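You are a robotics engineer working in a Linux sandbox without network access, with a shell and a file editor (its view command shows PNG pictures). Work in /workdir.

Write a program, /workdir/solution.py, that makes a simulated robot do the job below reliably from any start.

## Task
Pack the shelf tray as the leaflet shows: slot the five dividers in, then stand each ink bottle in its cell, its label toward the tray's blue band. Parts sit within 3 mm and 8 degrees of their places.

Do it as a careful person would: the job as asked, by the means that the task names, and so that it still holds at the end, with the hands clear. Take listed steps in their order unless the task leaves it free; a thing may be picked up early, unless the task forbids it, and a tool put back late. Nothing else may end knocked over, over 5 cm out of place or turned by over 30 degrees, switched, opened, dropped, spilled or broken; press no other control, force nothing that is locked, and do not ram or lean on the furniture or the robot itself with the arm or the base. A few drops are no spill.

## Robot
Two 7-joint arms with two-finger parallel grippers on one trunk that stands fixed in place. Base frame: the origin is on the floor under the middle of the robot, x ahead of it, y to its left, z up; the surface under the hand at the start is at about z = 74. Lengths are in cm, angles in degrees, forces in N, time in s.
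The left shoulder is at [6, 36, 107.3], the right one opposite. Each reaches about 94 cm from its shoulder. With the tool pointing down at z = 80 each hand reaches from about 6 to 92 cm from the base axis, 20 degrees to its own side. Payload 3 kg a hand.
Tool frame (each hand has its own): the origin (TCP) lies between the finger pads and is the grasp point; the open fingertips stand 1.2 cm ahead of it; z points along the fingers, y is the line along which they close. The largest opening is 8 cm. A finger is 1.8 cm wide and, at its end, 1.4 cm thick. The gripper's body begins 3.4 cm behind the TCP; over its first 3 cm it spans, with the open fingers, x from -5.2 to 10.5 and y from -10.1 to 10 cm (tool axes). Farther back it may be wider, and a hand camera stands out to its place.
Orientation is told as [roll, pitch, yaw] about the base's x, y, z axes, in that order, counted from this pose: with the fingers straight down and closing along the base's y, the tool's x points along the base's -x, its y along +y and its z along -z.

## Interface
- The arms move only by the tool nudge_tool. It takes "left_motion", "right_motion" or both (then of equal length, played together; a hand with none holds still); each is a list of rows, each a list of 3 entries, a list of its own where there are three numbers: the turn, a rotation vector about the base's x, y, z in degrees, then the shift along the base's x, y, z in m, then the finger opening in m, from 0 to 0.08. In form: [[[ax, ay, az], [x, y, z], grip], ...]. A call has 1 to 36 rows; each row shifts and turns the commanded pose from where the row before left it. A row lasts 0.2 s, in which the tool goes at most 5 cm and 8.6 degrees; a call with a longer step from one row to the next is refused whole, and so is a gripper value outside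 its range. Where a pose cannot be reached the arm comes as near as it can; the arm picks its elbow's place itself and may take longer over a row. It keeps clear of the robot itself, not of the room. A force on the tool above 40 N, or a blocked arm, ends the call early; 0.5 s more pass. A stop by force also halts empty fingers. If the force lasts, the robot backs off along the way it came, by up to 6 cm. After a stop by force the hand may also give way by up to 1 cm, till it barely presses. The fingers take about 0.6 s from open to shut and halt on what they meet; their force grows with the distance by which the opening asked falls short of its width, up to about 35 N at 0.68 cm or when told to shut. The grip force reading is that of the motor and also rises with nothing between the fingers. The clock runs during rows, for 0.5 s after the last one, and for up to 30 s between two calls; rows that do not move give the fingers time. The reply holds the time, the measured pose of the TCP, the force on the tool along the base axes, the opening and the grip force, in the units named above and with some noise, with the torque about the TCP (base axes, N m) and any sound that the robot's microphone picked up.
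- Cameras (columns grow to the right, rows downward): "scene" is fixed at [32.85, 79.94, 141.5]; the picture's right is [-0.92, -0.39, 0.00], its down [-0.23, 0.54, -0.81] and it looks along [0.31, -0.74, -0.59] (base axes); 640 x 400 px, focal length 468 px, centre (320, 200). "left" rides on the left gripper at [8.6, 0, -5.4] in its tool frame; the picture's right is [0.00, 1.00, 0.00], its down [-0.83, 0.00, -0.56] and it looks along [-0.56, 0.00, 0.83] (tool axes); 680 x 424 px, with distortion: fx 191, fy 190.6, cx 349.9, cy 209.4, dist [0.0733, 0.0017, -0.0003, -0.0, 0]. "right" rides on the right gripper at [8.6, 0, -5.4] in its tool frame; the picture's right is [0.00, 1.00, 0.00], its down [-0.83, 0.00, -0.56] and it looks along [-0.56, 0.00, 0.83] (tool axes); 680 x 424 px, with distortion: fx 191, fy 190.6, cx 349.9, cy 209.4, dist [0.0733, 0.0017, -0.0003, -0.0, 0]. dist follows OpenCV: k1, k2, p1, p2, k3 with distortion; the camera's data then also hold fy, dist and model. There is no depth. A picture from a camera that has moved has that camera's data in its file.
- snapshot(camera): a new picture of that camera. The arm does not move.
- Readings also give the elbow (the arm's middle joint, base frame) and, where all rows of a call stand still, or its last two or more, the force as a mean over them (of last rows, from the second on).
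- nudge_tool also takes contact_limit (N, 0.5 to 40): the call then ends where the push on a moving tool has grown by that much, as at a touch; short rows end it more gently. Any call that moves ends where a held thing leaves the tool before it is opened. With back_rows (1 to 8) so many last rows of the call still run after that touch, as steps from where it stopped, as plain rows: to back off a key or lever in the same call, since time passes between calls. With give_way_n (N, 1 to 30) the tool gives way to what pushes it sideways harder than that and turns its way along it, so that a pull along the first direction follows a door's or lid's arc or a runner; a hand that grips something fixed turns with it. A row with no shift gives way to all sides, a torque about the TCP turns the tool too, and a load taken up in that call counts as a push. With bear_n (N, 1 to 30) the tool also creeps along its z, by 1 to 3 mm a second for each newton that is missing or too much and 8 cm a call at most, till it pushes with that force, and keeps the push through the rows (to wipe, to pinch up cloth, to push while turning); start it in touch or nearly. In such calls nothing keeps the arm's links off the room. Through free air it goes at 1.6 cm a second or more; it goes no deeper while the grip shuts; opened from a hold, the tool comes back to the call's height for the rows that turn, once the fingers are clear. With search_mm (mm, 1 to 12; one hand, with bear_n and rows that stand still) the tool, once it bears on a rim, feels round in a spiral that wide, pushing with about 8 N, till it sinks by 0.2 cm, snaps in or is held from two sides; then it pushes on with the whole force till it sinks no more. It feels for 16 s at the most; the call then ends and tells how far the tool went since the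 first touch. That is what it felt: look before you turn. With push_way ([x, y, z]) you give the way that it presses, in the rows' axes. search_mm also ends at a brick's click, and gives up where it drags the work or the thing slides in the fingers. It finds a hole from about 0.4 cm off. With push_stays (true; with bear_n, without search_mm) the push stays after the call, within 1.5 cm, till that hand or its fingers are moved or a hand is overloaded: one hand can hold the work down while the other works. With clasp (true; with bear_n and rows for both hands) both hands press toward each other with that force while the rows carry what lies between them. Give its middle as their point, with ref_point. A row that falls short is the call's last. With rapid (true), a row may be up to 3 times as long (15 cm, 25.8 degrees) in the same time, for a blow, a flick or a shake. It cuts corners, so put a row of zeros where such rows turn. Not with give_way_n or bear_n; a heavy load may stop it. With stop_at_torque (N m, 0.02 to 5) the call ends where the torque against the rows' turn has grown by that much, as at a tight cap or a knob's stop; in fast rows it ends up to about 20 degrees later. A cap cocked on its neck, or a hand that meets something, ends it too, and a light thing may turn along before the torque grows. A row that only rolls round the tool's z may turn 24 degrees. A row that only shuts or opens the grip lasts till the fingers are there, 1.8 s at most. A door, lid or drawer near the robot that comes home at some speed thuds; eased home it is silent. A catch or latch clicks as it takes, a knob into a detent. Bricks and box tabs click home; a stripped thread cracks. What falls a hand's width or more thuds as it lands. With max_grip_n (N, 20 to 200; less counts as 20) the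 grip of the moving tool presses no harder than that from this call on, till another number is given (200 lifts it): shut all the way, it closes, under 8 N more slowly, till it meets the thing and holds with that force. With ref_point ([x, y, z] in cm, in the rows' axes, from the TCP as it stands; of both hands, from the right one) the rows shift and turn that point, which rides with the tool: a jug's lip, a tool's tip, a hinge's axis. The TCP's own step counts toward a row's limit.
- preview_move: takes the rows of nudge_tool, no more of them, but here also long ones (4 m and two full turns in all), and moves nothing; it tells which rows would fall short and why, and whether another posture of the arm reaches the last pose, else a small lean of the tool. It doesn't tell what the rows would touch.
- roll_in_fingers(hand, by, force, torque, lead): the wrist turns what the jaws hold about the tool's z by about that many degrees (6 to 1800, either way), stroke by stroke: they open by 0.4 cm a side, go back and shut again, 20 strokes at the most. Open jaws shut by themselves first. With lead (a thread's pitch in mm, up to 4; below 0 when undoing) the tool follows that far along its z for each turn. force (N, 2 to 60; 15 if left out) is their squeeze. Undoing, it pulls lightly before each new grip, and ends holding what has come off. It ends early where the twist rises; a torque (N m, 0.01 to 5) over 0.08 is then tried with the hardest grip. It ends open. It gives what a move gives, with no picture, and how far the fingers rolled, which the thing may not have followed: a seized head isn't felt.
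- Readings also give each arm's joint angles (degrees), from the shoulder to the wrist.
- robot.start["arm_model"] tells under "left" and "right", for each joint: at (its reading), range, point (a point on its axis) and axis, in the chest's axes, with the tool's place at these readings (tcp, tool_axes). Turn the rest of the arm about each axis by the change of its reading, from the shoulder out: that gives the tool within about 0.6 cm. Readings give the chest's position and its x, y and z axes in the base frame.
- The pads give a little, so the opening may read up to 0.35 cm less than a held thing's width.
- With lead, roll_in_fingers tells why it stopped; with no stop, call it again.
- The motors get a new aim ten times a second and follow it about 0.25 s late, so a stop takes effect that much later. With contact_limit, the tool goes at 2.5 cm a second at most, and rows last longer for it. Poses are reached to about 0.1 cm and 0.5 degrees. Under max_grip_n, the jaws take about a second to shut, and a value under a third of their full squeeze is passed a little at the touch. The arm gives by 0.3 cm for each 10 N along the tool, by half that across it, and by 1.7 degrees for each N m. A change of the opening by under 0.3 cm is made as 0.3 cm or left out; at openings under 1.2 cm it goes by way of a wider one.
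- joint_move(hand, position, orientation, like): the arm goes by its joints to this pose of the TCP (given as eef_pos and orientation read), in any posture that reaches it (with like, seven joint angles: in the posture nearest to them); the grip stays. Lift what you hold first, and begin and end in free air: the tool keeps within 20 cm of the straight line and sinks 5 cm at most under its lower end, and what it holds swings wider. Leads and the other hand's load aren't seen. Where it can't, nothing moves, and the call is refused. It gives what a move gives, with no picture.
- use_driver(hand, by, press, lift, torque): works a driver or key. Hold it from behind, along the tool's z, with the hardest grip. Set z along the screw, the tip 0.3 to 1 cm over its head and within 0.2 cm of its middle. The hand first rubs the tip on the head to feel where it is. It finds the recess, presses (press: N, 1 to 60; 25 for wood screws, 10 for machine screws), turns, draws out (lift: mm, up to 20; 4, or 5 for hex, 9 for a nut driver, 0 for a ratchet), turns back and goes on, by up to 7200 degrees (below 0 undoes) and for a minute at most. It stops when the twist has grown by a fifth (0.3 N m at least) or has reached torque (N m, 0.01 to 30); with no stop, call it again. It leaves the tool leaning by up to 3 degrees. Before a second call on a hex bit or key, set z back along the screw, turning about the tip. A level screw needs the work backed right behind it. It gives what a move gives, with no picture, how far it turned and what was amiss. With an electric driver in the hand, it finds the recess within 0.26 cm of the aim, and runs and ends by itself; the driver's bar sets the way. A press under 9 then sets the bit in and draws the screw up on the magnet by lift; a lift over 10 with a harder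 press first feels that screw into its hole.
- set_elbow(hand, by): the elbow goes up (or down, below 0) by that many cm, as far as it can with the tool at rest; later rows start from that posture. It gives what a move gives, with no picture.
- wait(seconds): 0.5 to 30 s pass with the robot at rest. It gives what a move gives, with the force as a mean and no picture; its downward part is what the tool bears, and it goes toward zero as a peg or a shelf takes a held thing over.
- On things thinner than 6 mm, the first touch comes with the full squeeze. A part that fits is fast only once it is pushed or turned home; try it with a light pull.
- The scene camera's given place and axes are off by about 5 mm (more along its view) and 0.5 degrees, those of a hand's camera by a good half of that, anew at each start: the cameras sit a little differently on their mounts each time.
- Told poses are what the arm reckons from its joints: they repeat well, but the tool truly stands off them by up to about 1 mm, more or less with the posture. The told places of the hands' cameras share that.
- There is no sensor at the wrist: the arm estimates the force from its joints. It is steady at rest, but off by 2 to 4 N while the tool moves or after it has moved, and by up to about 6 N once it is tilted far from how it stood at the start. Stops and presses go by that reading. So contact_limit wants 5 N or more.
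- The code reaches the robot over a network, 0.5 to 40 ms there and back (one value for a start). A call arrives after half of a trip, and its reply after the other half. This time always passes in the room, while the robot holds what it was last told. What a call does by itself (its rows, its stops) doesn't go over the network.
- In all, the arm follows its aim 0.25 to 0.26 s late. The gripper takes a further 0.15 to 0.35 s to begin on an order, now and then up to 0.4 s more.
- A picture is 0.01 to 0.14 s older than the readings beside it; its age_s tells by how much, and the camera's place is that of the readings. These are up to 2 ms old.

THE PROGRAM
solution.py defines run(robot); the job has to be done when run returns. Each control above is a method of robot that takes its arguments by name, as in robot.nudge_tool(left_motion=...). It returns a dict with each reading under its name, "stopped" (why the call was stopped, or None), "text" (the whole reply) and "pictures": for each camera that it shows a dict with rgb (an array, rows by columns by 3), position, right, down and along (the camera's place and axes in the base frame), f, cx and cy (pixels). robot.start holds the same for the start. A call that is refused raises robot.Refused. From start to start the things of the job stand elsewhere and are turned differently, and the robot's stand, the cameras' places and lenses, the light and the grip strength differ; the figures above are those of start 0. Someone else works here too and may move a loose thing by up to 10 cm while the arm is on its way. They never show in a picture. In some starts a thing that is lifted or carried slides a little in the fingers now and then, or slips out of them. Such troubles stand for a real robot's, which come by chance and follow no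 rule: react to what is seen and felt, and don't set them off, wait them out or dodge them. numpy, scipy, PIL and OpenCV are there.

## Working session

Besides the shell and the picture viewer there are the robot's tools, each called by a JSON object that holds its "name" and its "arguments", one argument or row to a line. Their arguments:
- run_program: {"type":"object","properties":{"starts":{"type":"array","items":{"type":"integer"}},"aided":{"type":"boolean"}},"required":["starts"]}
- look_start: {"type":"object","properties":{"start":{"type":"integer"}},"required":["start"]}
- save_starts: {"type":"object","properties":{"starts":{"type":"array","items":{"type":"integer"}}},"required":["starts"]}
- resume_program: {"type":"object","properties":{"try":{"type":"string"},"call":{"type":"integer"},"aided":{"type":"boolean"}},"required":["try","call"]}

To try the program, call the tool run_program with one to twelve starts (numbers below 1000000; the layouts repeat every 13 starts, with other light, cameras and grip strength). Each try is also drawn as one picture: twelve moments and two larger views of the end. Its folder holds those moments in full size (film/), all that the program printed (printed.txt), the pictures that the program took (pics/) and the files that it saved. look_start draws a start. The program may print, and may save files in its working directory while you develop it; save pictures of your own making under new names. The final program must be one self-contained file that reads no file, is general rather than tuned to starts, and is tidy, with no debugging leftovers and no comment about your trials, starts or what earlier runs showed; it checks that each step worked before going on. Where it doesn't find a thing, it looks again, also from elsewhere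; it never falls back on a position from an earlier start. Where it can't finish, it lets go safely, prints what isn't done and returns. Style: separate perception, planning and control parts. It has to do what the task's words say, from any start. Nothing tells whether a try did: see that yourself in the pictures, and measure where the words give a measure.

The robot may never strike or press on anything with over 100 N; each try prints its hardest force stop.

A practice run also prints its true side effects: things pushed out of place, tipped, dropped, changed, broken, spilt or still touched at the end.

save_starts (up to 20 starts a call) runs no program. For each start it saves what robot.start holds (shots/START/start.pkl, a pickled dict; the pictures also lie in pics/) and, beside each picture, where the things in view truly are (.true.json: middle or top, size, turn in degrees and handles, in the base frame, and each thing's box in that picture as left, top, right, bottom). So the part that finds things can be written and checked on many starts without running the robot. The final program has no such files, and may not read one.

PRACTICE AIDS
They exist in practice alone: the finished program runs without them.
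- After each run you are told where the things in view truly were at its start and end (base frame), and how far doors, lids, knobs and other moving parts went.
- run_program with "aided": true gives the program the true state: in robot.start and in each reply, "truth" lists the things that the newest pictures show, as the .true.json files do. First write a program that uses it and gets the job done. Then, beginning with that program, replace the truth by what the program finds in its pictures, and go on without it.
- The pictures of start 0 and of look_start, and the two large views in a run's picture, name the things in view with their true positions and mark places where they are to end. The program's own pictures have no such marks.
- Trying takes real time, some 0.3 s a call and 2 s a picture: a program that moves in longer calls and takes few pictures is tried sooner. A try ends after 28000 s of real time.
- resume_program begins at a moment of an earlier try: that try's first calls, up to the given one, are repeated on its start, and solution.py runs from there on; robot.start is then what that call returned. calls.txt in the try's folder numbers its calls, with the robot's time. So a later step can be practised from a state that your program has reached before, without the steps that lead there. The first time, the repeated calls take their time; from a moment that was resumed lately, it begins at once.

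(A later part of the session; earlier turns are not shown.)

```bash
cd /workdir; cat src/4_table.py src/5_world.py
```

```text
# ======================================================================================
# Perception: where things are on the table
# ======================================================================================

MAP_STEP = 0.25
MAP_X, MAP_Y = np.arange(24, 110, MAP_STEP), np.arange(-62, 66, MAP_STEP)

# Rack frame: origin on the table under the long divider's slot, x along that slot.
RACK_THICKNESS, RAIL_HEIGHT = 0.8, 2.6
RACK_MIDDLE, RACK_HALF = (0.0, -7.0), (13.5, 8.5)
RACK_SLOTS = [frame(z=RACK_THICKNESS)] + [frame(x, -9.5, RACK_THICKNESS, 90) for x in (-7.5, -2.0, 3.5, 9.0)]

# Leaflet frame: origin in the middle of its front foot, y toward its back.
LEAFLET_HALF, LEAFLET_LEAN, LEAFLET_LENGTH = 21.2, 20.0, 30.0


def brownness(rgb):
    hue, saturation = hue_of(rgb)
    return ramp(np.abs(hue - 33), 12, 7) * ramp(saturation, 0.3, 0.42)


def paperness(rgb):
    return ramp((rgb[..., 0] - rgb[..., 2]) / (rgb[..., 0] + 0.05), 0.04, 0.09) * ramp(hue_of(rgb)[1], 0.35, 0.28)


def thin_lines(rgb):
    """Thin dark brown lines on a pale ground, as the tray's rim looks from afar."""
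    blue = np.log(cv2.GaussianBlur(rgb[..., 2], (0, 0), 0.6) + 0.05)
    groove = cv2.morphologyEx(blue, cv2.MORPH_BLACKHAT, np.ones((5, 5)))
    warm = ramp((rgb[..., 0] - rgb[..., 2]) / (rgb[..., 0] + 0.05), 0.05, 0.2)
    return ramp(groove, 0.02, 0.2) * warm * ramp(cv2.blur(brownness(rgb), (11, 11)), 0.8, 0.5)


def table_map(views, height, feature):
    """A feature of the pictures, laid on a level plane over the table and averaged over the views."""
    plane = grid(MAP_X, MAP_Y, [TABLE_Z + height]).reshape(len(MAP_X), len(MAP_Y), 3)
    total, weights = 0.0, 0.02
    for view in views:
        distance = np.linalg.norm(plane - view.eye, axis=-1)
        steep = (view.eye[2] - TABLE_Z - height) / distance
        seen = np.repeat(np.repeat(view.sees(plane[::4, ::4]), 4, 0), 4, 1)[:len(MAP_X), :len(MAP_Y)]
        weight = seen * steep * (steep > 0.35) * np.minimum(1, 25 / distance) ** 2
        total, weights = total + weight * feature(view.colours(plane)), weights + weight
    return (total / weights).astype(np.float32)


def map_distance(block):
    return block.distance(grid(MAP_X, MAP_Y, [TABLE_Z])).reshape(len(MAP_X), len(MAP_Y))


def best_places(image, plus, minus, yaws, count):
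    """Poses at which a map is high on one set of points and low on another, the best first, with scores."""
    size = int(np.linalg.norm(np.vstack([plus, minus]), axis=1).max() / MAP_STEP) + 2
    best, best_yaw = np.full(image.shape, -1.0), np.zeros(image.shape)
    for yaw in yaws:
        kernel = np.zeros((2 * size + 1, 2 * size + 1), np.float32)
        for points, sign in ((plus, 1), (minus, -1)):
            cells = np.rint(points @ frame(yaw=yaw)[:2, :2].T / MAP_STEP).astype(int) + size
            np.add.at(kernel, tuple(cells.T), sign / len(points))
        score = cv2.filter2D(image, -1, cv2.GaussianBlur(kernel, (0, 0), 0.8), borderType=cv2.BORDER_CONSTANT)
        best_yaw[score > best] = yaw
        best = np.maximum(best, score)
    peaks = sorted(np.argwhere(best == ndimage.maximum_filter(best, 13)).tolist(), key=lambda p: -best[tuple(p)])
    return [(frame(MAP_X[i], MAP_Y[j], TABLE_Z, best_yaw[i, j]), best[i, j]) for i, j in peaks[:count]]


def rectangle(half_x, half_y):
    """Points round a rectangle, as many on a short side as on a long one."""
    steps = np.linspace(-1, 1, 80)
    return np.vstack([grid(steps * half_x, (-half_y, half_y)), grid((-half_x, half_x), steps * half_y)])


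def tray_guesses(views):
    half = TRAY_HALF - CARD / 2
    flanks = np.vstack([rectangle(*half + 0.9), rectangle(*half + 1.2), rectangle(*half - 0.9)])
    lines = np.sqrt(table_map(views, TRAY_HEIGHT, thin_lines))
    return [pose for pose, _ in best_places(lines, rectangle(*half), flanks, np.arange(0, 180, 2), 4)]


def band_evidence(view, tray, blocks=()):
    """Above 0 where the picture shows the blue band on the tray's -y wall or none on the other."""
    evidence = 0.0
    for sign, pose in ((1, tray), (-1, tray @ frame(yaw=180))):
        ends = (-11, -10, -9, -8.2, 8.2, 9, 10, 11)
        points = apply(pose, grid(ends, (-TRAY_HALF[1],), np.arange(0.2, 2.7, 0.3))).reshape(len(ends), -1, 3)
        rays = view.eye - points[:, 3]
        slant = rays @ -pose[:3, 1] / np.linalg.norm(rays, axis=1)
        rgb = view.colours(points)
        blue = ramp(((rgb[..., 2] - rgb[..., 0]) / (rgb[..., 2] + 0.05)).max(1), 0.14, 0.28)
        evidence += sign * (view.sees(points, blocks).all(1) * ramp(slant, 0.15, 0.4) * (blue - 0.35)).mean()
    return evidence


def rack_guesses(brown):
    """Poses of the middle of the rack's board, but for a half turn."""
    half = np.array(RACK_HALF)
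    board = np.vstack([rectangle(*half - inset) for inset in (0.5, 1.0, 2.0, 5.0)])
    around = np.vstack([rectangle(*half + outset) for outset in (0.5, 1.0, 2.0)])
    return [pose for pose, _ in best_places(brown, board, around, np.arange(0, 180, 2), 3)]


def rack_strips():
    return np.vstack([moved_strips(frame(*FLUTES_ASIDE) @ slot, top_strips(k == 0)) for k, slot in enumerate(RACK_SLOTS)])


def fit_rack(views, middle, blocks=()):
    fits = [fit_strips(views, middle @ frame(yaw=yaw) @ inverse(frame(*RACK_MIDDLE)), rack_strips(), blocks, (1.4, 0.6, 0.3))
            for yaw in (0, 180)]
    return max(fits, key=lambda fit: fit.share)


def fit_tray(views, guesses, blocks=()):
    """The guess at the tray, refined, with which the most of its rim agrees."""
    fits = [fit_strips(views, pose, rim_strips(), blocks, searches, (3, 3, 5))
            for pose in guesses for searches in ((1.2, 0.6), (4.0, 1.2, 0.6))]
    return max(fits, key=lambda fit: fit.share * fit.count)


def leaflet_blocks(views, tray):
    across = np.linspace(-1, 1, 60) * (LEAFLET_HALF - 0.5)
    beside = grid((-LEAFLET_HALF - 1, LEAFLET_HALF + 1), np.linspace(0, 2, 10))
    paper = table_map(views, 0, paperness) * (map_distance(Block(tray, (*TRAY_HALF, 1))) > 4)
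    pose, score = best_places(paper, grid(across, (0.4, 0.8, 1.5, 3)),
                              np.vstack([grid(across, (-0.4, -0.8, -1.5)), beside]), np.arange(-130, -49, 2), 1)[0]
    slab = pose @ rigid([0, 0, 0], turn([-LEAFLET_LEAN, 0, 0])) @ frame(0, 4, LEAFLET_LENGTH / 2)
    return [Block(slab, (LEAFLET_HALF + 1, 4, LEAFLET_LENGTH / 2))] if score > 0.3 else []


def carton_blocks(brown, rack):
    """Large brown things other than the rack."""
    places = grid(MAP_X, MAP_Y, [TABLE_Z])
    away = map_distance(Block(rack @ frame(*RACK_MIDDLE), (*RACK_HALF, 1))) > 10
    labels, count = ndimage.label(ndimage.binary_opening((cv2.blur(brown, (17, 17)) > 0.5) & away, np.ones((17, 17))))
    blocks = []
    for k in range(1, count + 1):
        middle, size, angle = cv2.minAreaRect(places[labels.ravel() == k, :2].astype(np.float32))
        blocks.append(Block(frame(*middle, TABLE_Z + 6, angle), (size[0] / 2 + 1, size[1] / 2 + 1, 6)))
    return blocks


# ======================================================================================
# Perception: what the pictures add up to
# ======================================================================================

@dataclass(eq=False)
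class Part:
    """A divider (of kind "long" or "short") or a bottle (its kind is its colour)."""
    kind: str
    pose: np.ndarray
    place: np.ndarray = None        # its pose in the tray's frame, once it is packed
    held: bool = False
    missing: bool = False           # it is not where it was last seen
    seen_from: float = 99.0         # how near the camera was that gave its pose
    faces: np.ndarray = field(default_factory=lambda: np.zeros(4))      # evidence of a bottle's label
    eyes: list = field(default_factory=list)        # from where its label has been looked for
    failures: int = 0               # how often picking it up or finding it has failed

    @property
    def name(self):
        return f"{self.kind} {'bottle' if self.is_bottle else 'divider'}"

    @property
    def is_bottle(self):
        return self.kind in COLOURS

    @property
    def is_loose(self):
        return self.place is None and not self.held

    @property
    def is_upright(self):
        return self.pose[2, 2] > 0.995

    @property
    def is_labelled(self):
        """Whether it is known which face of a bottle bears the label."""
        return self.faces[0] - self.faces[1:].max() > 0.3

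    def blocks(self, pose=None):
        pose = self.pose if pose is None else pose
        return bottle_blocks(pose) if self.is_bottle else divider_blocks(pose, self.kind)

    def put(self, pose):
        """Notes that it is somewhere new, turned in some unknown way."""
        self.pose, self.place, self.missing, self.seen_from = pose, None, False, 99.0
        self.faces, self.eyes = np.zeros(4), []


def tray_blocks(pose, solid=False):
    (x, y), z = TRAY_HALF, TRAY_HEIGHT / 2
    if solid:
        return [Block(pose @ frame(z=z), (x, y, z))]
    return [Block(pose @ frame(z=TRAY_FLOOR / 2), (x, y, TRAY_FLOOR / 2))] + [
        block for side in (-1, 1) for block in (Block(pose @ frame(0, side * (y - CARD / 2), z), (x, CARD / 2, z)),
                                                Block(pose @ frame(side * (x - CARD / 2), 0, z), (CARD / 2, y, z)))]


def rack_blocks(pose):
    board = Block(pose @ frame(*RACK_MIDDLE, RACK_THICKNESS / 2), (*RACK_HALF, RACK_THICKNESS / 2))
    rail = (RAIL_HEIGHT - RACK_THICKNESS) / 2
    return [board] + [Block(pose @ slot @ frame(0, side * 0.7, rail), (4.1 if k else 9.6, 0.5, rail))
                      for k, slot in enumerate(RACK_SLOTS) for side in (-1, 1)]


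class World:
    """The things on the table, kept up to date from every picture."""

    def __init__(self):
        self.tray = None
        self.tray_missing = False
        self.rack = None
        self.fixed = []
        self.parts = []

    def of_kind(self, kind):
        return [part for part in self.parts if part.kind == kind]

    def at_hand(self, kind):
        """The parts of a kind that wait to be packed, each in a known place and upright."""
        return [part for part in self.of_kind(kind) if part.is_loose and not part.missing and part.is_upright]

    def packed_at(self, place):
        return next((part for part in self.parts if part.place is not None
                     and np.linalg.norm(part.place[:2, 3] - place[:2, 3]) < 0.5), None)

    def blocks(self, *but, solid_tray=False):
        blocks = list(self.fixed)
        if self.tray is not None:
            blocks += tray_blocks(self.tray, solid_tray)
        if self.rack is not None:
            blocks += rack_blocks(self.rack)
        return blocks + [block for part in self.parts if part not in but for block in part.blocks()]

    def screens(self, *but):
        """What may hide things from a camera."""
        blocks = [] if self.tray is None else tray_blocks(self.tray)
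        return blocks + [block for part in self.parts if part not in but and not part.missing for block in part.blocks()]

    def on_open_table(self, pose):
        """Whether a bottle in this pose stands on the table, beside the tray and the rack."""
        bases = tray_blocks(self.tray, True) + rack_blocks(self.rack)[:1]
        return pose[2, 2] > 0.995 and pose[2, 3] < TABLE_Z + 0.3 and all(base.distance(pose[:3, 3]) > 1.5 for base in bases)

    def move_tray(self, pose):
        self.tray, self.tray_missing = pose, False
        for part in self.parts:
            if part.place is not None:
                part.pose = pose @ part.place

    def tray_strips(self):
        return np.vstack([rim_strips()] + [moved_strips(part.place, top_strips(part.kind == "long"))
                                           for part in self.parts if part.place is not None and not part.is_bottle])

    def track_tray(self, view):
        """Refits the tray; tells whether the picture shows it well."""
        fit = fit_strips([view], self.tray, self.tray_strips(), self.screens(), (0.7, 0.3), (0.3, 0.3, 1.0))
        shown = fit.count >= 4 and fit.share >= 0.5
        near = tray_blocks(self.tray, True)[0].distance(view.eye) < 22
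        if shown and (near or gap(fit.pose, self.tray)[0] > 0.5):
            self.move_tray(fit.pose)
        elif near and fit.count >= 6 and fit.share < 0.3:
            self.tray_missing = True
        return shown

    def track_bottles(self, view):
        """Refits the standing bottles that the picture shows, and notes those that have gone or come."""
        shown, strangers = [], []
        for colour, x, y in cap_tops(view):
            guess = frame(x, y, TABLE_Z)
            near = [part for part in self.of_kind(colour) if np.linalg.norm(part.pose[:2, 3] - (x, y)) < 3.2]
            screens = self.screens(*near)
            if any(not part.is_loose for part in near) or bottle_filling(view, colour, guess, screens)[1] < 0.5:
                continue
            fit = fit_standing([view], colour, guess, screens)
            if fit.share < 0.5 or bottle_filling(view, colour, fit.pose, screens)[1] < 0.7 or not self.on_open_table(fit.pose):
                continue
            if near:
                self._refit(near[0], fit.pose, view)
                shown.append(near[0])
            else:
                strangers.append((colour, fit.pose))
        for part in self.parts:
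            if part.is_bottle and part.is_loose and part not in shown:
                sight, filling = bottle_filling(view, part.kind, part.pose, self.screens(part))
                part.missing |= sight > 0.5 and filling < 0.35 and np.linalg.norm(part.pose[:3, 3] - view.eye) < 50
        for colour, pose in strangers:
            part = self._claim(colour, pose, shown)
            if part:
                self._refit(part, pose, view)
                shown.append(part)
        for part in shown:
            self.weigh_label(part, view)
        return shown

    def _claim(self, colour, pose, shown):
        """The bottle that has turned up at a new place."""
        if len(self.of_kind(colour)) < len(ROWS_Y):
            self.parts.append(Part(colour, pose))
            return self.parts[-1]
        free = [part for part in self.of_kind(colour) if part.is_loose and part not in shown]
        part = min(free, key=lambda part: gap(part.pose, pose)[0] - 30 * part.missing, default=None)
        if part:
            part.put(pose)
        return part

    @staticmethod
    def _refit(part, pose, view):
        pose = pose @ frame(yaw=90 * np.round((yaw_of(part.pose) - yaw_of(pose)) / 90))
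        shift, angle = gap(part.pose, pose)
        distance = np.linalg.norm(pose[:3, 3] - view.eye)
        if shift > 1.0 or angle > 20 or part.missing:
            part.put(pose)
        if distance < 1.2 * part.seen_from or distance < 25:
            part.pose, part.seen_from = pose, distance
        part.missing = False

    def clues(self, part, views):
        """What pictures tell of a missing bottle."""
        twins = [other for other in self.of_kind(part.kind) if other is not part and not other.missing]
        lookalikes = self.fixed + [block for twin in twins for block in twin.blocks()]
        if part.kind == "blue":
            lookalikes.append(Block(self.tray @ frame(0, -TRAY_HALF[1], 1.15), (TRAY_HALF[0], 0.05, 0.7)))
        return [Clues(view, part.kind, self.screens(part), lookalikes) for view in views]

    def find_fallen(self, part, clues):
        """Fits a missing bottle in any pose to pictures from several sides; tells whether it was found."""
        views, screens = [clue.view for clue in clues], self.screens(part)
        for middle in stray_places(clues, 2):
            fits = [fit_bottle(views, part.kind, pose, (0.4, 0.4, 0.4, 8, 8, 8), screens, False, (0.6, 0.4, 0.2))
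                    for pose in stray_poses(clues, middle, screens + rack_blocks(self.rack))]
            fit = max(fits, key=lambda fit: fit.share)
            if fit.share > 0.45 and fit.count >= 25:
                part.put(settled(fit.pose))
                return True
        return False

    def refit(self, part, view):
        """Fits a part that should be near its known pose to a close picture; tells whether it is there."""
        screens = self.screens(part)
        if part.is_bottle:
            spread = (0.5, 0.5, 10) if part.is_upright else (0.3, 0.3, 0.3, 3, 3, 3)
            fit = fit_bottle([view], part.kind, part.pose, spread, screens, part.is_labelled, (0.6, 0.3, 0.2))
            there = fit.share > 0.4 and bottle_filling(view, part.kind, fit.pose, screens)[1] > 0.55
        else:
            fit = fit_strips([view], part.pose, top_strips(part.kind == "long"), screens, (0.6, 0.25), (0.01, 0.3, 1.0))
            there = fit.share > 0.5
        if there:
            part.pose, part.missing = fit.pose, False
        return there

    def sits(self, part, view):
        """A picture's vote on whether a packed part is in its place: 2 for, -1 against, 0 if it doesn't tell."""
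        screens = self.screens(part)
        if part.is_bottle:
            if view.eye[2] - part.pose[2, 3] - BOTTLE_HEIGHT < 0.4 * np.linalg.norm(view.eye - part.pose[:3, 3]):
                return 0
            fit = fit_outline([view], part.kind, lambda *_: disc_outline(), lambda x: part.pose @ frame(*x), (0.3, 0.3),
                              screens, (0.4, 0.2))
            return 0 if fit.count < 9 else 2 if fit.share > 0.45 and gap(fit.pose, part.pose)[0] < 0.4 else -1
        strips = top_strips(part.kind == "long")
        fit = fit_strips([view], part.pose, strips, screens, (0.4,), (0.01, 0.3, 2.0))
        stray = np.linalg.norm(apply(fit.pose, strips[:, 0]) - apply(part.pose, strips[:, 0]), axis=1).max()
        return 0 if fit.count < 2 else 2 if fit.share > 0.5 and stray < 0.25 else -1

    def weigh_label(self, part, view):
        """Adds what a picture tells of a bottle's label, and turns the bottle's frame to the likeliest face."""
        part.faces = np.clip(part.faces + label_evidence(view, part.kind, part.pose, self.screens(part)), -1, 1)
        if not part.held:
            face = part.faces.argmax()
            part.pose, part.faces = part.pose @ frame(yaw=90 * face), np.roll(part.faces, -face)
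```

```bash
cd /workdir; cat src/6_plan.py src/7_control.py
```

```text
# ======================================================================================
# Planning: reach, clearance and paths
# ======================================================================================

HOVER = 8.0


def strain(hand, poses):
    """How far the arm must stretch for tool poses, and how far its last joint is from mid-range."""
    way = SHOULDER[hand] - poses[..., :3, 3] + WRIST_BEHIND * poses[..., :3, 2]
    x, y, z = np.moveaxis((way[..., None] * poses[..., :3, :3]).sum(-2), -1, 0)
    reach = np.hypot(np.hypot(x, y) - WRIST_ASIDE, z)
    return reach, np.abs(wrap(np.degrees(np.arctan2(y, x)) - TWIST_MIDDLE[hand]))


def reaches(hand, poses, spare=0.0):
    reach, twist = strain(hand, poses)
    return ((reach < FULL_REACH - spare) & (reach > LEAST_REACH) & (twist < FULL_TWIST - 4 * spare)
            & (SIDE[hand] * poses[..., 1, 3] > spare - CROSS_REACH))


def effort(hand, poses):
    """A cost that grows toward the ends of the arm's ranges."""
    reach, twist = strain(hand, poses)
    return 0.2 * np.maximum(reach - 66, 0) + (twist / 130) ** 4


def natural_posture(hand, pose):
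    """Joint angles near those with which the arm reaches a pose with its elbow up."""
    way = pose[:2, 3] - SHOULDER[hand][:2]
    heading = -SIDE[hand] * np.degrees(np.arctan2(way[1], way[0]))
    return [heading, 20.0, 0.0, 110.0, 0.0, 50.0, wrap(heading + SIDE[hand] * yaw_of(pose) + 45) - 45]


def hand_points(opening):
    """Points on the fingers, the gripper's body, its camera and the wrist, in the tool's frame."""
    fingers = [Block(frame(0, side * (opening / 2 + 0.7), 0.1), (0.9, 0.7, 1.1)).surface(0.5) for side in (-1, 1)]
    links = [Block(frame(0, side * (opening / 2 + 1.6), -2.8), (1.0, 1.0, 0.6)).surface(1.0) for side in (-1, 1)]
    return np.vstack(fingers + links + [Block(frame(-0.95, 0, -6.7), (4.25, 10.1, 3.3)).surface(1.7),
                                        Block(frame(5.5, 0, -7.5), (2.3, 2.1, 1.5)).surface(2.2),
                                        Block(CAMERA_MOUNT @ frame(z=-1.25), (2.1, 2.1, 1.25)).surface(1.1),
                                        Block(frame(z=-18.5), (5.5, 5.5, 8.5), 5.5).surface(3.7)])


def clearance(points, blocks):
    """The least distance of the points from the table and the blocks, as far as it is under 5 cm."""
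    least = min(5.0, points[:, 2].min() - TABLE_Z)
    low, high = points.min(0), points.max(0)
    for block in blocks:
        extent = np.abs(block.pose[:3, :3]) @ block.half + least
        if (np.abs(np.clip(block.pose[:3, 3], low, high) - block.pose[:3, 3]) < extent).all():
            least = min(least, block.distance(points).min())
    return least


class Relief:
    """For each spot of the table, how high a point has to be to pass over everything with a margin."""
    STEP = 0.5
    X, Y = np.arange(10, 120, STEP), np.arange(-85, 85, STEP)

    def __init__(self, blocks, floor, aside, above):
        top = np.full((len(self.X), len(self.Y)), TABLE_Z + floor - above, np.float32)
        for block in blocks:
            thick = Block(block.pose, np.maximum(block.half, self.STEP / 2))
            extent = np.abs(block.pose[:2, :3]) @ thick.half
            rows, columns = (np.abs(axis - middle) <= half for axis, middle, half in zip((self.X, self.Y), block.pose[:2, 3], extent))
            spots = grid(self.X[rows], self.Y[columns], [TABLE_Z])
            height = TABLE_Z + 100 * (1 - thick.entry(spots + [0, 0, 100], spots))
            top[np.ix_(rows, columns)] = np.maximum(top[np.ix_(rows, columns)], height.reshape(rows.sum(), columns.sum()))
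        size = 2 * round(aside / self.STEP) + 1
        self.top = cv2.dilate(top, cv2.getStructuringElement(cv2.MORPH_ELLIPSE, (size, size))) + above

    def at(self, x, y):
        return self.top[tuple(np.clip(np.rint((value - axis[0]) / self.STEP).astype(int), 0, len(axis) - 1)
                              for value, axis in ((x, self.X), (y, self.Y)))]


def undersides(points):
    """Of the points over each small square, the lowest."""
    points = points[np.argsort(points[:, 2])]
    return points[np.unique(np.rint(points[:, :2] / 1.2) @ [1, 1000], return_index=True)[1]]


def turnings(start, end, shares):
    """Ways to turn from one orientation to another: either way round the upright, early to late or in mid-way."""
    whole = Rotation.from_matrix(end[:3, :3] @ start[:3, :3].T).as_quat()
    yaw = wrap(2 * np.degrees(np.arctan2(whole[2], whole[3])))
    swing = turn_of(frame(yaw=-yaw) @ end @ inverse(start))
    for angle in (yaw, yaw - 360 * np.sign(yaw)):
        for share in (shares, ramp(shares, 0.25, 0.75)):
            yield turn(np.outer(share, [0, 0, angle])) @ turn(np.outer(share, swing)) @ start[:3, :3], share * np.hypot(angle, np.linalg.norm(swing))


def route(hand, start, end, points, relief, slope, height_cost):
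    """A curved path between two tool poses that is no higher than it must be, with its cost; None if there is none.

    It may rise straight up from the start and sink straight down to the end."""
    s = np.linspace(0, 1, 41)
    blend = np.stack([(1 - s) ** 3, 3 * s * (1 - s) ** 2, 3 * s ** 2 * (1 - s), s ** 3], 1)
    bends = np.random.default_rng(0).normal(size=(240, 2, 2)) * np.linspace(0, 24, 240)[:, None, None]
    controls = np.linspace(start[:2, 3], end[:2, 3], 4) + np.pad(bends, ((0, 0), (1, 1), (0, 0)))
    places = blend @ controls
    run = np.pad(np.linalg.norm(np.diff(places, axis=1), axis=2).cumsum(1), ((0, 0), (1, 0)))
    best = None
    for rotations, turned in turnings(start, end, s):
        if best is not None and 0.1 * turned[-1] > best[1]:
            continue
        need = np.empty(run.shape)
        for k, rotation in enumerate(rotations):
            low = undersides(points @ rotation.T)
            need[:, k] = (relief.at(places[:, k, :1] + low[:, 0], places[:, k, 1:] + low[:, 1]) - low[:, 2]).max(1)
        lowest = np.array([(points @ rotation[2]).min() for rotation in rotations])
        need[:, [0, -1]] = np.maximum(need[:, [0, -1]], [start[2, 3], end[2, 3]])
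        way = run + 0.1 * turned
        heights = (need[:, None] - slope * np.maximum(np.abs(way[:, None] - way[..., None]) - 1.5, 0)).max(2)
        poses = np.tile(np.eye(4), (*run.shape, 1, 1))
        poses[..., :3, :3], poses[..., :2, 3], poses[..., 2, 3] = rotations, places, heights
        reach, twist = strain(hand, poses)
        limit = max(FULL_REACH, *reach[0, [0, -1]]) + 0.1, max(FULL_TWIST, *twist[0, [0, -1]]) + 1
        fine = ((reach < limit[0]) & (reach > LEAST_REACH) & (twist < limit[1]) & (heights < TABLE_Z + 45)
                & (places[..., 0] > 30) & (np.abs(places[..., 1]) < 62)).all(1)
        over = np.maximum(heights + lowest - TABLE_Z - 1.5, 0)
        cost = (np.diff(way, axis=1) * (1 + height_cost * over[:, 1:])).sum(1) + np.abs(np.diff(heights, axis=1)).sum(1)
        k = np.where(fine, cost, np.inf).argmin()
        if fine[k] and (best is None or cost[k] < best[1]):
            best = poses[k], cost[k]
    return best


def legs(start, path, end):
    """A route as legs: a straight rise or descent of some length is a leg of its own."""
    rise, descent = int(path[0, 2, 3] - start[2, 3] > 0.5), int(path[-1, 2, 3] - end[2, 3] > 0.5)
    return [path[:1]] * rise + [path if descent else [*path[:-1], end]] + [end] * descent


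def paced(poses, step, swing=8.0):
    """The path through the poses in steps of at most step cm and swing degrees, gentle at both ends."""
    poses = np.asarray(poses)
    rotations = Rotation.from_matrix(poses[:, :3, :3])
    spans = np.maximum(np.linalg.norm(np.diff(poses[:, :3, 3], axis=0), axis=1) / step,
                       np.degrees((rotations[1:] * rotations[:-1].inv()).magnitude()) / swing)
    times = np.concatenate([[0], np.cumsum(spans + 1e-6)])
    shares = np.ones(int(np.ceil(times[-1])) + 1)
    shares[[0, -1]] = 0.5
    at = np.minimum(np.cumsum(shares) / shares.sum() * times[-1], times[-1])
    places = np.stack([np.interp(at, times, poses[:, k, 3]) for k in range(3)], 1)
    return [rigid(place, rotation) for place, rotation in zip(places, Slerp(times, rotations)(at).as_matrix())]


# ======================================================================================
# Planning: grasps, moves and viewpoints
# ======================================================================================

@dataclass
class Move:
    """One pick and place: the tool's pose in the part's frame, and where the part is to go."""
    hand: str
    grasp: np.ndarray
    start: np.ndarray
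    goal: np.ndarray
    cost: float


def openings(part):
    """How wide the fingers are before they take a part and after they let it go."""
    return (5.0, 3.6) if part.is_bottle else (3.0, 2.0)


def grasps(part):
    """Tool poses in a part's frame, and what each costs."""
    options = []
    if part.is_bottle:
        for tilt in (0, 10, -10, 20, -20, 30, -30, 40, -40, 50, -50, 60, -60, 70, -70):
            tip = 1.2 * np.cos(np.radians(tilt)) + 0.9 * abs(np.sin(np.radians(tilt)))
            options += [(tool_frame([0, 0, SHOULDER_HEIGHT + tip + 0.35], yaw, tilt),
                         0.07 * abs(tilt) + 0.3 * (yaw % 90 != 0)) for yaw in range(0, 360, 15)]
    else:
        for tilt in (0, 10, -10, 20, -20, 30, -30, 40, -40, 50, -50):
            options += [(tool_frame([along, 0, DIVIDER_HEIGHT], yaw, tilt), 0.08 * abs(tilt) + 0.1 * abs(along)
                         + 0.05 * along * np.cos(np.radians(yaw)))
                        for along in ((0, -5, 5) if part.kind == "long" else (-2.2, 2.2)) for yaw in (0, 180)]
    return np.array([grasp for grasp, _ in options]), np.array([cost for _, cost in options])


def best_move(part, starts, goals, blocks, hand_costs, ceiling=np.inf):
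    """The cheapest way to take a part from one of the starts to one of the goals in one hand, or None."""
    poses, costs = grasps(part)
    hands = [hand_points(opening) for opening in openings(part)]
    ends = [np.array([pose @ poses for pose in side]) for side in (starts, goals)]

    @functools.cache
    def room(side, index, grasp):
        return clearance(apply(ends[side][index, grasp], hands[side]), blocks)

    options = []
    for hand, hand_cost in hand_costs.items():
        first, last = (np.where(reaches(hand, end) & (end[..., 2, 2] < -0.25) & (np.abs(end[..., 2, 1]) < 0.25),
                                effort(hand, end), np.inf) for end in ends)
        total = first[:, None] + last + costs + hand_cost
        options += [(total[i, j, k], hand, i, j, k) for i, j, k in np.argwhere(total < ceiling)]
    best = None
    for cost, hand, i, j, k in sorted(options):
        if cost < ceiling and room(0, i, k) > 0.25 and room(1, j, k) > 0.25:
            cost += sum(1.5 * max(0.0, 1 - value) for value in (room(0, i, k), room(1, j, k)))
            if cost < ceiling:
                best, ceiling = Move(hand, poses[k], starts[i], goals[j], cost), cost
    return best


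def free_spots(blocks, near, count, least):
    """Places on the open table in easy reach of both hands, roomy ones near a point first."""
    spots = grid(np.arange(42, 76, 2.0), np.arange(-40, 31, 2.0), [TABLE_Z + 0.3])
    room = np.min([block.distance(spots) for block in blocks], axis=0)
    rank = np.minimum(room, 12) - 0.08 * np.linalg.norm(spots[:, :2] - near[:2], axis=1) - 0.06 * np.abs(spots[:, 1])
    chosen = []
    for k in np.argsort(-rank):
        if room[k] > least and len(chosen) < count and all(np.linalg.norm(spots[k] - other) > 7 for other in chosen):
            chosen.append(spots[k])
    return [frame(x, y, TABLE_Z) for x, y, _ in chosen]


def stands(blocks, near, count=3, least=4.5):
    return [spot @ frame(yaw=yaw) for spot in free_spots(blocks, near, count, least) for yaw in range(0, 360, 45)]


def staging_move(part, goals, blocks, hand_costs, ceiling=np.inf):
    """The cheapest move that stands a bottle on a free spot, from where one more takes it to a goal."""
    best = None
    spots = stands(blocks, part.pose[:3, 3])
    if best_move(part, [part.pose], spots, blocks, hand_costs) is None:
        return None
    if goals and best_move(part, spots, goals, blocks, hand_costs) is None:
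        return None
    for stand in spots:
        move = best_move(part, [part.pose], [stand], blocks, hand_costs, ceiling)
        if move is None:
            continue
        move.cost += np.dot(gap(part.pose, stand), (0.04, 0.003))
        if goals:
            onward = best_move(part, [stand], goals, blocks, {hand: 0.5 * (hand != move.hand) for hand in HANDS},
                               ceiling - move.cost)
            move.cost += onward.cost if onward else np.inf
        if move.cost < ceiling:
            best, ceiling = move, move.cost
    return best


def viewpoints(hand, target, distances, blocks, floor):
    """Tool poses, clear of everything and in reach, whose camera looks at a point from these distances."""
    points = hand_points(5.0)
    poses = []
    for yaw, tilt, below, distance in grid(np.arange(0, 360, 20), (-20, 0, 20), (0, 25), distances):
        pose = tool_frame([0, 0, 0], yaw, tilt)
        pose[:3, 3] = target - apply(pose @ CAMERA_MOUNT, turn([below, 0, 0]) @ [0, 0, distance])
        if reaches(hand, pose, 1) and pose[0, 3] > 34 and abs(pose[1, 3]) < 58:
            placed = apply(pose, points)
            if placed[:, 2].min() > TABLE_Z + floor and clearance(placed, blocks) > 3:
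                poses.append(pose)
    return poses


def within_reach(divider):
    """Whether a hand can put a divider in this pose with the tool upright."""
    tools = divider @ np.array([tool_frame([0, 0, DIVIDER_HEIGHT], yaw) for yaw in (0, 180)])
    return any(reaches(hand, tools, 1).any() for hand in HANDS)


def tray_shift(world, hand_costs, suits):
    """The smallest slide of the tray, held by a wall, to a pose that suits; None if there is none or no need."""
    y, tray = TRAY_HALF[1] - CARD / 2, world.tray
    if suits(tray):
        return None
    walls = [(along, side * y, yaw) for along in COLUMNS_X for side in (-1, 1) for yaw in (0, 180)]
    holds = [tool_frame([u, v, TRAY_HEIGHT], yaw) for u, v, yaw in walls]
    packed = [other for other in world.parts if other.place is not None]
    around = [block for other in world.parts if other.is_loose for block in other.blocks()]
    around += world.fixed + rack_blocks(world.rack)
    outline = Block(frame(z=2.5), (*TRAY_HALF + 0.6, 1.5)).surface(1.0)
    least = min(0.9, clearance(apply(tray, outline), around))
    shifts = [shift for shift in grid(np.arange(-4, 4.1), np.arange(-4, 4.1), np.arange(-20, 21, 5)) if np.hypot(*shift[:2]) <= 4.2]
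    for shift in sorted(shifts, key=lambda shift: np.linalg.norm(shift / [1, 1, 5])):
        goal = shifted(tray, shift)
        if not suits(goal):
            continue
        if any(clearance(apply(shifted(tray, share * shift), outline), around) < least for share in (0.5, 1)):
            continue
        moves = [Move(hand, hold, tray, goal, cost + effort(hand, tray @ hold) + 0.1 * abs(hold[0, 3]))
                 for hand, cost in hand_costs.items() for hold in holds if reaches(hand, np.array([tray, goal]) @ hold, 1).all()]
        for move in sorted(moves, key=lambda move: move.cost):
            inside = [block for other in packed for block in other.blocks()]
            if (clearance(apply(tray @ move.grasp, hand_points(2.0)), around + inside) > 0.5
                    and clearance(apply(goal @ move.grasp, hand_points(2.0)), around) > 0.5):
                return move
    return None


# ======================================================================================
# Control
# ======================================================================================

class Setback(Exception):
    """A step did not work; the job looks again and plans anew."""


class Slipped(Setback):
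    """What the hand held has left it."""


class FellShort(Setback):
    """The arm could not follow a path from the posture that it was in."""


class NoPath(Setback):
    """No path was found, and nothing has moved."""


class Arm:
    """One arm with its gripper and camera. It keeps the commanded pose, on which each row builds."""

    def __init__(self, robot, hand):
        self.robot, self.hand, self.mount = robot, hand, Mount()
        self.part = self.hold = None
        self._read(robot.start)
        self.aim, self.grip = self.pose, self.opening

    def _read(self, reply):
        rotation = Rotation.from_euler("xyz", reply[f"{self.hand}_orientation"], degrees=True).as_matrix()
        self.pose = rigid(reply[f"{self.hand}_eef_pos"], rotation @ TOOL_DOWN)
        self.opening, self.joints = reply[f"{self.hand}_opening"], reply[f"{self.hand}_joint angles"]
        if self.part:
            self.part.pose = self.pose @ self.hold.pose

    def _rows(self, poses):
        rows = []
        for pose in poses:
            rows.append([turn_of(pose @ inverse(self.aim)).tolist(), ((pose - self.aim)[:3, 3] / 100).tolist(),
                         float(np.clip(self.grip, 0, 8) / 100)])
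            self.aim = pose
        return rows

    def follow(self, poses, touch=None):
        """Goes through the poses, one a row. With touch (N) it stops at a contact, and tells whether it did."""
        options = {"contact_limit": touch} if touch else {}
        for first in range(0, len(poses), 36):
            before = self.aim
            try:
                reply = self.robot.nudge_tool(**{f"{self.hand}_motion": self._rows(poses[first:first + 36])}, **options)
            except self.robot.Refused as refusal:
                self.aim = before
                raise Setback(f"a move was refused: {refusal}") from refusal
            self._read(reply)
            shift, angle = gap(self.aim, self.pose)
            stopped = reply["stopped"]
            self.aim = self.pose if stopped or shift > 0.25 or angle > 1 else between(self.aim, self.pose, 0.25)
            if self.part and self.grip == 0 and ("left the tool" in (stopped or "") or self.opening < 0.1):
                raise Slipped(f"the {self.part.name} slipped out of the fingers")
            if stopped and touch:
                return True
            if stopped:
                raise Setback(f"the {self.hand} arm was {stopped}")
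            if shift > 1.0 or angle > 5:
                raise FellShort(f"the {self.hand} arm fell short")
        return False

    def glide(self, *legs, step=3.0, touch=None):
        """Goes along each leg, a pose or a list of poses, and comes to rest at the end of each."""
        poses, last = [], self.aim
        for leg in legs:
            path = [last, *np.reshape(leg, (-1, 4, 4))]
            if any(max(gap(last, pose)) > 0.02 for pose in path):
                poses += paced(path, step) + [path[-1]]
            last = path[-1]
        return self.follow(poses, touch)

    def set_fingers(self, opening):
        self.grip = opening
        self.follow([self.aim])

    def raise_elbow(self):
        """Brings the elbow back up if it has wandered to one side, as it does over many moves."""
        if abs(self.joints[2]) > 25:
            try:
                self._read(self.robot.set_elbow(hand=self.hand, by=20))
            except self.robot.Refused as refusal:
                print(f"The {self.hand} elbow stays where it is: {refusal}")

    def swing_to(self, pose):
        """Goes to a pose by the joints, into the natural posture."""
        angles = Rotation.from_matrix(pose[:3, :3] @ TOOL_DOWN).as_euler("xyz", degrees=True)
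        try:
            self._read(self.robot.joint_move(hand=self.hand, position=pose[:3, 3].tolist(), orientation=angles.tolist(),
                                             like=[float(angle) for angle in natural_posture(self.hand, pose)]))
        except self.robot.Refused as refusal:
            raise Setback(f"the {self.hand} arm found no way: {refusal}") from refusal
        self.aim = self.pose

    def picture(self):
        return View(self.robot.snapshot(camera=self.hand)["pictures"][self.hand], self.mount, self.opening)
```

```bash
cd /workdir; cat src/8_job.py
```

```text
# ======================================================================================
# The job: moving about and looking
# ======================================================================================

PARKED = {hand: tool_frame([60, 55 * SIDE[hand], 101], 0) for hand in HANDS}
HOME = {hand: tool_frame([60, 22 * SIDE[hand], 106], 0) for hand in HANDS}
SURVEY = {"left": [tool_frame([47, 16, 98], -15, -10), tool_frame([75, 8, 98], -45), tool_frame([70, 36, 97], 0)],
          "right": [tool_frame([45, -28, 98], 0, -10), tool_frame([70, -46, 98], 40), tool_frame([75, -20, 98], -10),
                    tool_frame([58, 2, 98], -40)]}


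class GiveUp(Exception):
    """There is no way to do a step."""


class Scout:
    """Moves the empty hands about, one at a time, and finds out where things are."""

    def __init__(self, robot):
        self.robot = robot
        self.arms = {hand: Arm(robot, hand) for hand in HANDS}
        self.arm = self.arms["left"]
        self.world = World()

    def other(self, arm):
        return self.arms["right" if arm.hand == "left" else "left"]

    def obstacles(self, arm, *but):
        """Everything that an arm has to keep clear of, the other hand included."""
        other = Block(frame(*self.other(arm).pose[:2, 3], TABLE_Z + 30), (12, 12, 30), 6)
        return self.world.blocks(*but, solid_tray=True) + [other]

    def hand_costs(self):
        return {hand: 0.6 * (hand != self.arm.hand) for hand in HANDS}

    def use(self, hand):
        """Makes a hand the working one, after parking the other."""
        arm = self.arms[hand]
        if gap(self.other(arm).pose, PARKED[self.other(arm).hand])[0] > 2:
            self.fly(self.other(arm), PARKED[self.other(arm).hand])
        self.arm = arm
        return arm

    def fly(self, arm, pose, floor=BOTTLE_HEIGHT + 2):
        """Takes an empty hand to a pose, above the bottles all the way; by way of a fresh posture if need be."""
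        relief = Relief(self.obstacles(arm), floor, 2.5, 2.0)
        for afresh in (False, True) if abs(arm.joints[2]) < 80 else (True,):
            if afresh:
                with contextlib.suppress(FellShort):
                    arm.glide(raised(arm.aim, max(0.0, HOME[arm.hand][2, 3] - arm.aim[2, 3])))
                arm.swing_to(HOME[arm.hand])
            found = route(arm.hand, arm.aim, pose, hand_points(arm.grip), relief, 0.35, 0.0)
            if found:
                with contextlib.suppress(FellShort):
                    arm.glide(*legs(arm.aim, found[0], pose), step=4.7)
                    arm.raise_elbow()
                    return
        raise Setback(f"there is no way for the {arm.hand} hand")

    def look(self):
        """A picture from the working hand, with the world brought up to date from it."""
        view = self.arm.picture()
        self.world.track_tray(view)
        self.world.track_bottles(view)
        return view

    def go_to_see(self, target, distances, merit, floor=BOTTLE_HEIGHT + 2, least=-np.inf):
        """Takes a camera to where it looks at a point and merit(eye) is high; tells whether there is such a place."""
        options = []
        for hand, arm in self.arms.items():
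            for pose in viewpoints(hand, target, distances, self.world.blocks(), floor):
                travel = np.dot(gap(arm.pose, pose), (0.002, 0.0004)) + 0.15 * (arm is not self.arm)
                gain = merit(apply(pose, CAMERA_MOUNT[:3, 3]))
                if gain > least:
                    options.append((gain - travel - 0.05 * effort(hand, pose), hand, pose))
        if options:
            _, hand, pose = max(options, key=lambda option: option[0])
            self.fly(self.use(hand), pose, floor)
        return bool(options)

    def views_round(self, target, count, distances=(20, 26), floor=BOTTLE_HEIGHT + 2):
        """Pictures of a point from as different sides as there are, one after another."""
        ways = []

        def merit(eye):
            way = (eye - target) / np.linalg.norm(eye - target)
            return min([np.linalg.norm(way - other) for other in ways], default=1.0) - 2 * abs(way[2] - 0.85)

        for _ in range(count):
            if not self.go_to_see(target, distances, merit, floor):
                return
            view = self.look()
            ways.append((view.eye - target) / np.linalg.norm(view.eye - target))
            yield view

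    def sweep(self):
        """Pictures of the whole table."""
        views = []
        for hand in sorted(HANDS, key=lambda hand: hand != self.arm.hand):
            for pose in SURVEY[hand]:
                self.fly(self.use(hand), pose, floor=20)
                views.append(self.arm.picture())
        return views

    def tray_views(self, hand, tray):
        """Three close pictures of the tray, with the hand turned between them."""
        way = np.append(tray[:2, 3] - SHOULDER[hand][:2], 0)
        views = []
        for yaw in (-85, 0, 85):
            pose = tool_frame(tray[:3, 3] + [0, 0, 14.5], np.degrees(np.arctan2(way[1], way[0])) + yaw)
            while strain(hand, pose)[0] > FULL_REACH - 1 or clearance(apply(pose, hand_points(8)), self.world.fixed) < 3:
                pose[:3, 3] -= way / np.linalg.norm(way)
            self.fly(self.use(hand), pose)
            views.append(self.arm.picture())
        return views

    def survey(self):
        """Finds the tray, sets the cameras right by it, and finds everything else."""
        world = self.world
        views = [View(self.robot.start["pictures"][hand], arm.mount, arm.opening) for hand, arm in self.arms.items()]
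        self.fly(self.arms["right"], PARKED["right"], floor=20)
        for _ in range(2):
            views += self.sweep()
            if self.find_tray(views):
                break
        else:
            raise GiveUp("the tray was not found")
        world.fixed = leaflet_blocks(views, world.tray)
        self.find_rack(views)
        for view in views:
            world.track_bottles(view)
        for part in world.parts:
            part.faces = np.zeros(4)
            for view in views if part.is_bottle else ():
                if bottle_filling(view, part.kind, part.pose, world.screens(part))[1] > 0.6:
                    world.weigh_label(part, view)
        self.find_band(views)

    def find_tray(self, views):
        """Finds the tray but for a half turn, and each camera's mount. Adds its pictures to the views."""
        guesses = tray_guesses(views)
        for guess in guesses:
            self.world.fixed = leaflet_blocks(views, guess)
            for hand in sorted(HANDS, key=lambda hand: hand != self.arm.hand):
                close = self.tray_views(hand, guess)
                fit = calibrate(close, fit_tray(close, [guess, *guesses]).pose, rim_strips())
                if fit.share < 0.4:
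                    self.arm.mount.error = np.eye(4)
                    break
                guess = fit.pose
                views += close
            else:
                self.world.move_tray(guess)
                return True
        return False

    def find_rack(self, views):
        world = self.world
        brown = table_map(views, RACK_THICKNESS, brownness)
        for guess in rack_guesses(brown):
            close = []
            for view in self.views_round(guess[:3, 3] + [0, 0, 4], 3, (17, 20)):
                close.append(view)
                fit = fit_rack(close, guess)
                if fit.share > 0.65 and fit.count >= 9:
                    world.rack = fit.pose
                    world.fixed += carton_blocks(brown, fit.pose)
                    world.parts += [Part("short" if k else "long", fit.pose @ slot) for k, slot in enumerate(RACK_SLOTS)]
                    return
        raise GiveUp("the dividers were not found")

    def find_band(self, views):
        """Turns the tray's frame so that the blue band is on its -y wall."""
        world = self.world
        screens = [block for part in world.parts for block in part.blocks()]
        evidence = sum(band_evidence(view, world.tray, screens) for view in views)
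        for side in (1, -1, 1):
            if abs(evidence) > 0.5:
                break
            self.go_to_see(world.tray[:3, 3], (22, 27), lambda eye: side * apply(inverse(world.tray), eye)[1] / 20)
            evidence += band_evidence(self.look(), world.tray, screens)
        if abs(evidence) < 0.15:
            raise GiveUp("the tray's blue band was not found")
        world.move_tray(world.tray @ frame(yaw=180 * (evidence < 0)))

    def refind_tray(self, pictures):
        """Looks in one picture after another for a tray that has moved; tells whether it was found."""
        world, views = self.world, []
        for view in pictures:
            views.append(view)
            if not world.tray_missing:
                break
            turns = [pose @ frame(yaw=180 * np.round((yaw_of(world.tray) - yaw_of(pose)) / 180))
                     for pose in tray_guesses(views)]
            fit = fit_tray(views, [world.tray, *turns])
            if fit.share > 0.5 and fit.count >= 8:
                world.move_tray(fit.pose)
                break
        return not world.tray_missing

    def look_everywhere(self):
        views = self.sweep()
        for view in views:
            self.world.track_bottles(view)
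        return views

    def read_label(self, part):
        """Looks at a bottle from further sides until it is known where its label is."""
        world = self.world

        def merit(eye):
            gain = 0.0
            for k in np.flatnonzero(part.faces > -0.3):
                face = part.pose @ frame(yaw=90 * k)
                middle = apply(face, [[0, -BOTTLE_HALF, 3.3]])
                slant = -face[:3, 1] @ (eye - middle[0]) / np.linalg.norm(eye - middle)
                gain += ramp(slant, 0.2, 0.55) * all(block.entry(eye, middle)[0] >= 1 for block in world.screens(part))
            return gain * all(np.linalg.norm(eye - other) > 5 for other in part.eyes)

        while not part.is_labelled and len(part.eyes) < 4:
            if not self.go_to_see(apply(part.pose, [0, 0, 4]), (18, 24), merit, least=0.2):
                return
            eye = self.look().eye
            part.eyes.append(eye)
            if part.missing:
                raise Setback(f"the {part.name} is not where it was")

    def search_round(self, part, spot):
        """Looks for a missing bottle from three sides of a spot. Returns further spots that seem worth a look."""
        views = []
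        for view in self.views_round(spot, 3, (22, 26), floor=13):
            if not part.missing:
                return []
            views.append(view)
        clues = self.world.clues(part, views)
        return [] if not views or self.world.find_fallen(part, clues) else list(stray_places(clues, 1))

    def locate_bottle(self, part):
        """Looks for a bottle round the place where it was last, then all over the table."""
        for spot in self.search_round(part, np.append(part.pose[:2, 3], TABLE_Z + 3)):
            self.search_round(part, spot)
        if part.missing:
            for spot in stray_places(self.world.clues(part, self.look_everywhere()), 2):
                if part.missing:
                    self.search_round(part, spot)

    def locate_divider(self, part):
        """Looks for a divider round the place where it was last."""
        for view in self.views_round(part.pose[:3, 3] + [0, 0, 3], 3, (17, 20)):
            if self.world.refit(part, view):
                return

    def locate(self, part):
        (self.locate_bottle if part.is_bottle else self.locate_divider)(part)
        if part.missing:
            part.failures += 1
            raise Setback(f"the {part.name} was not found")
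```

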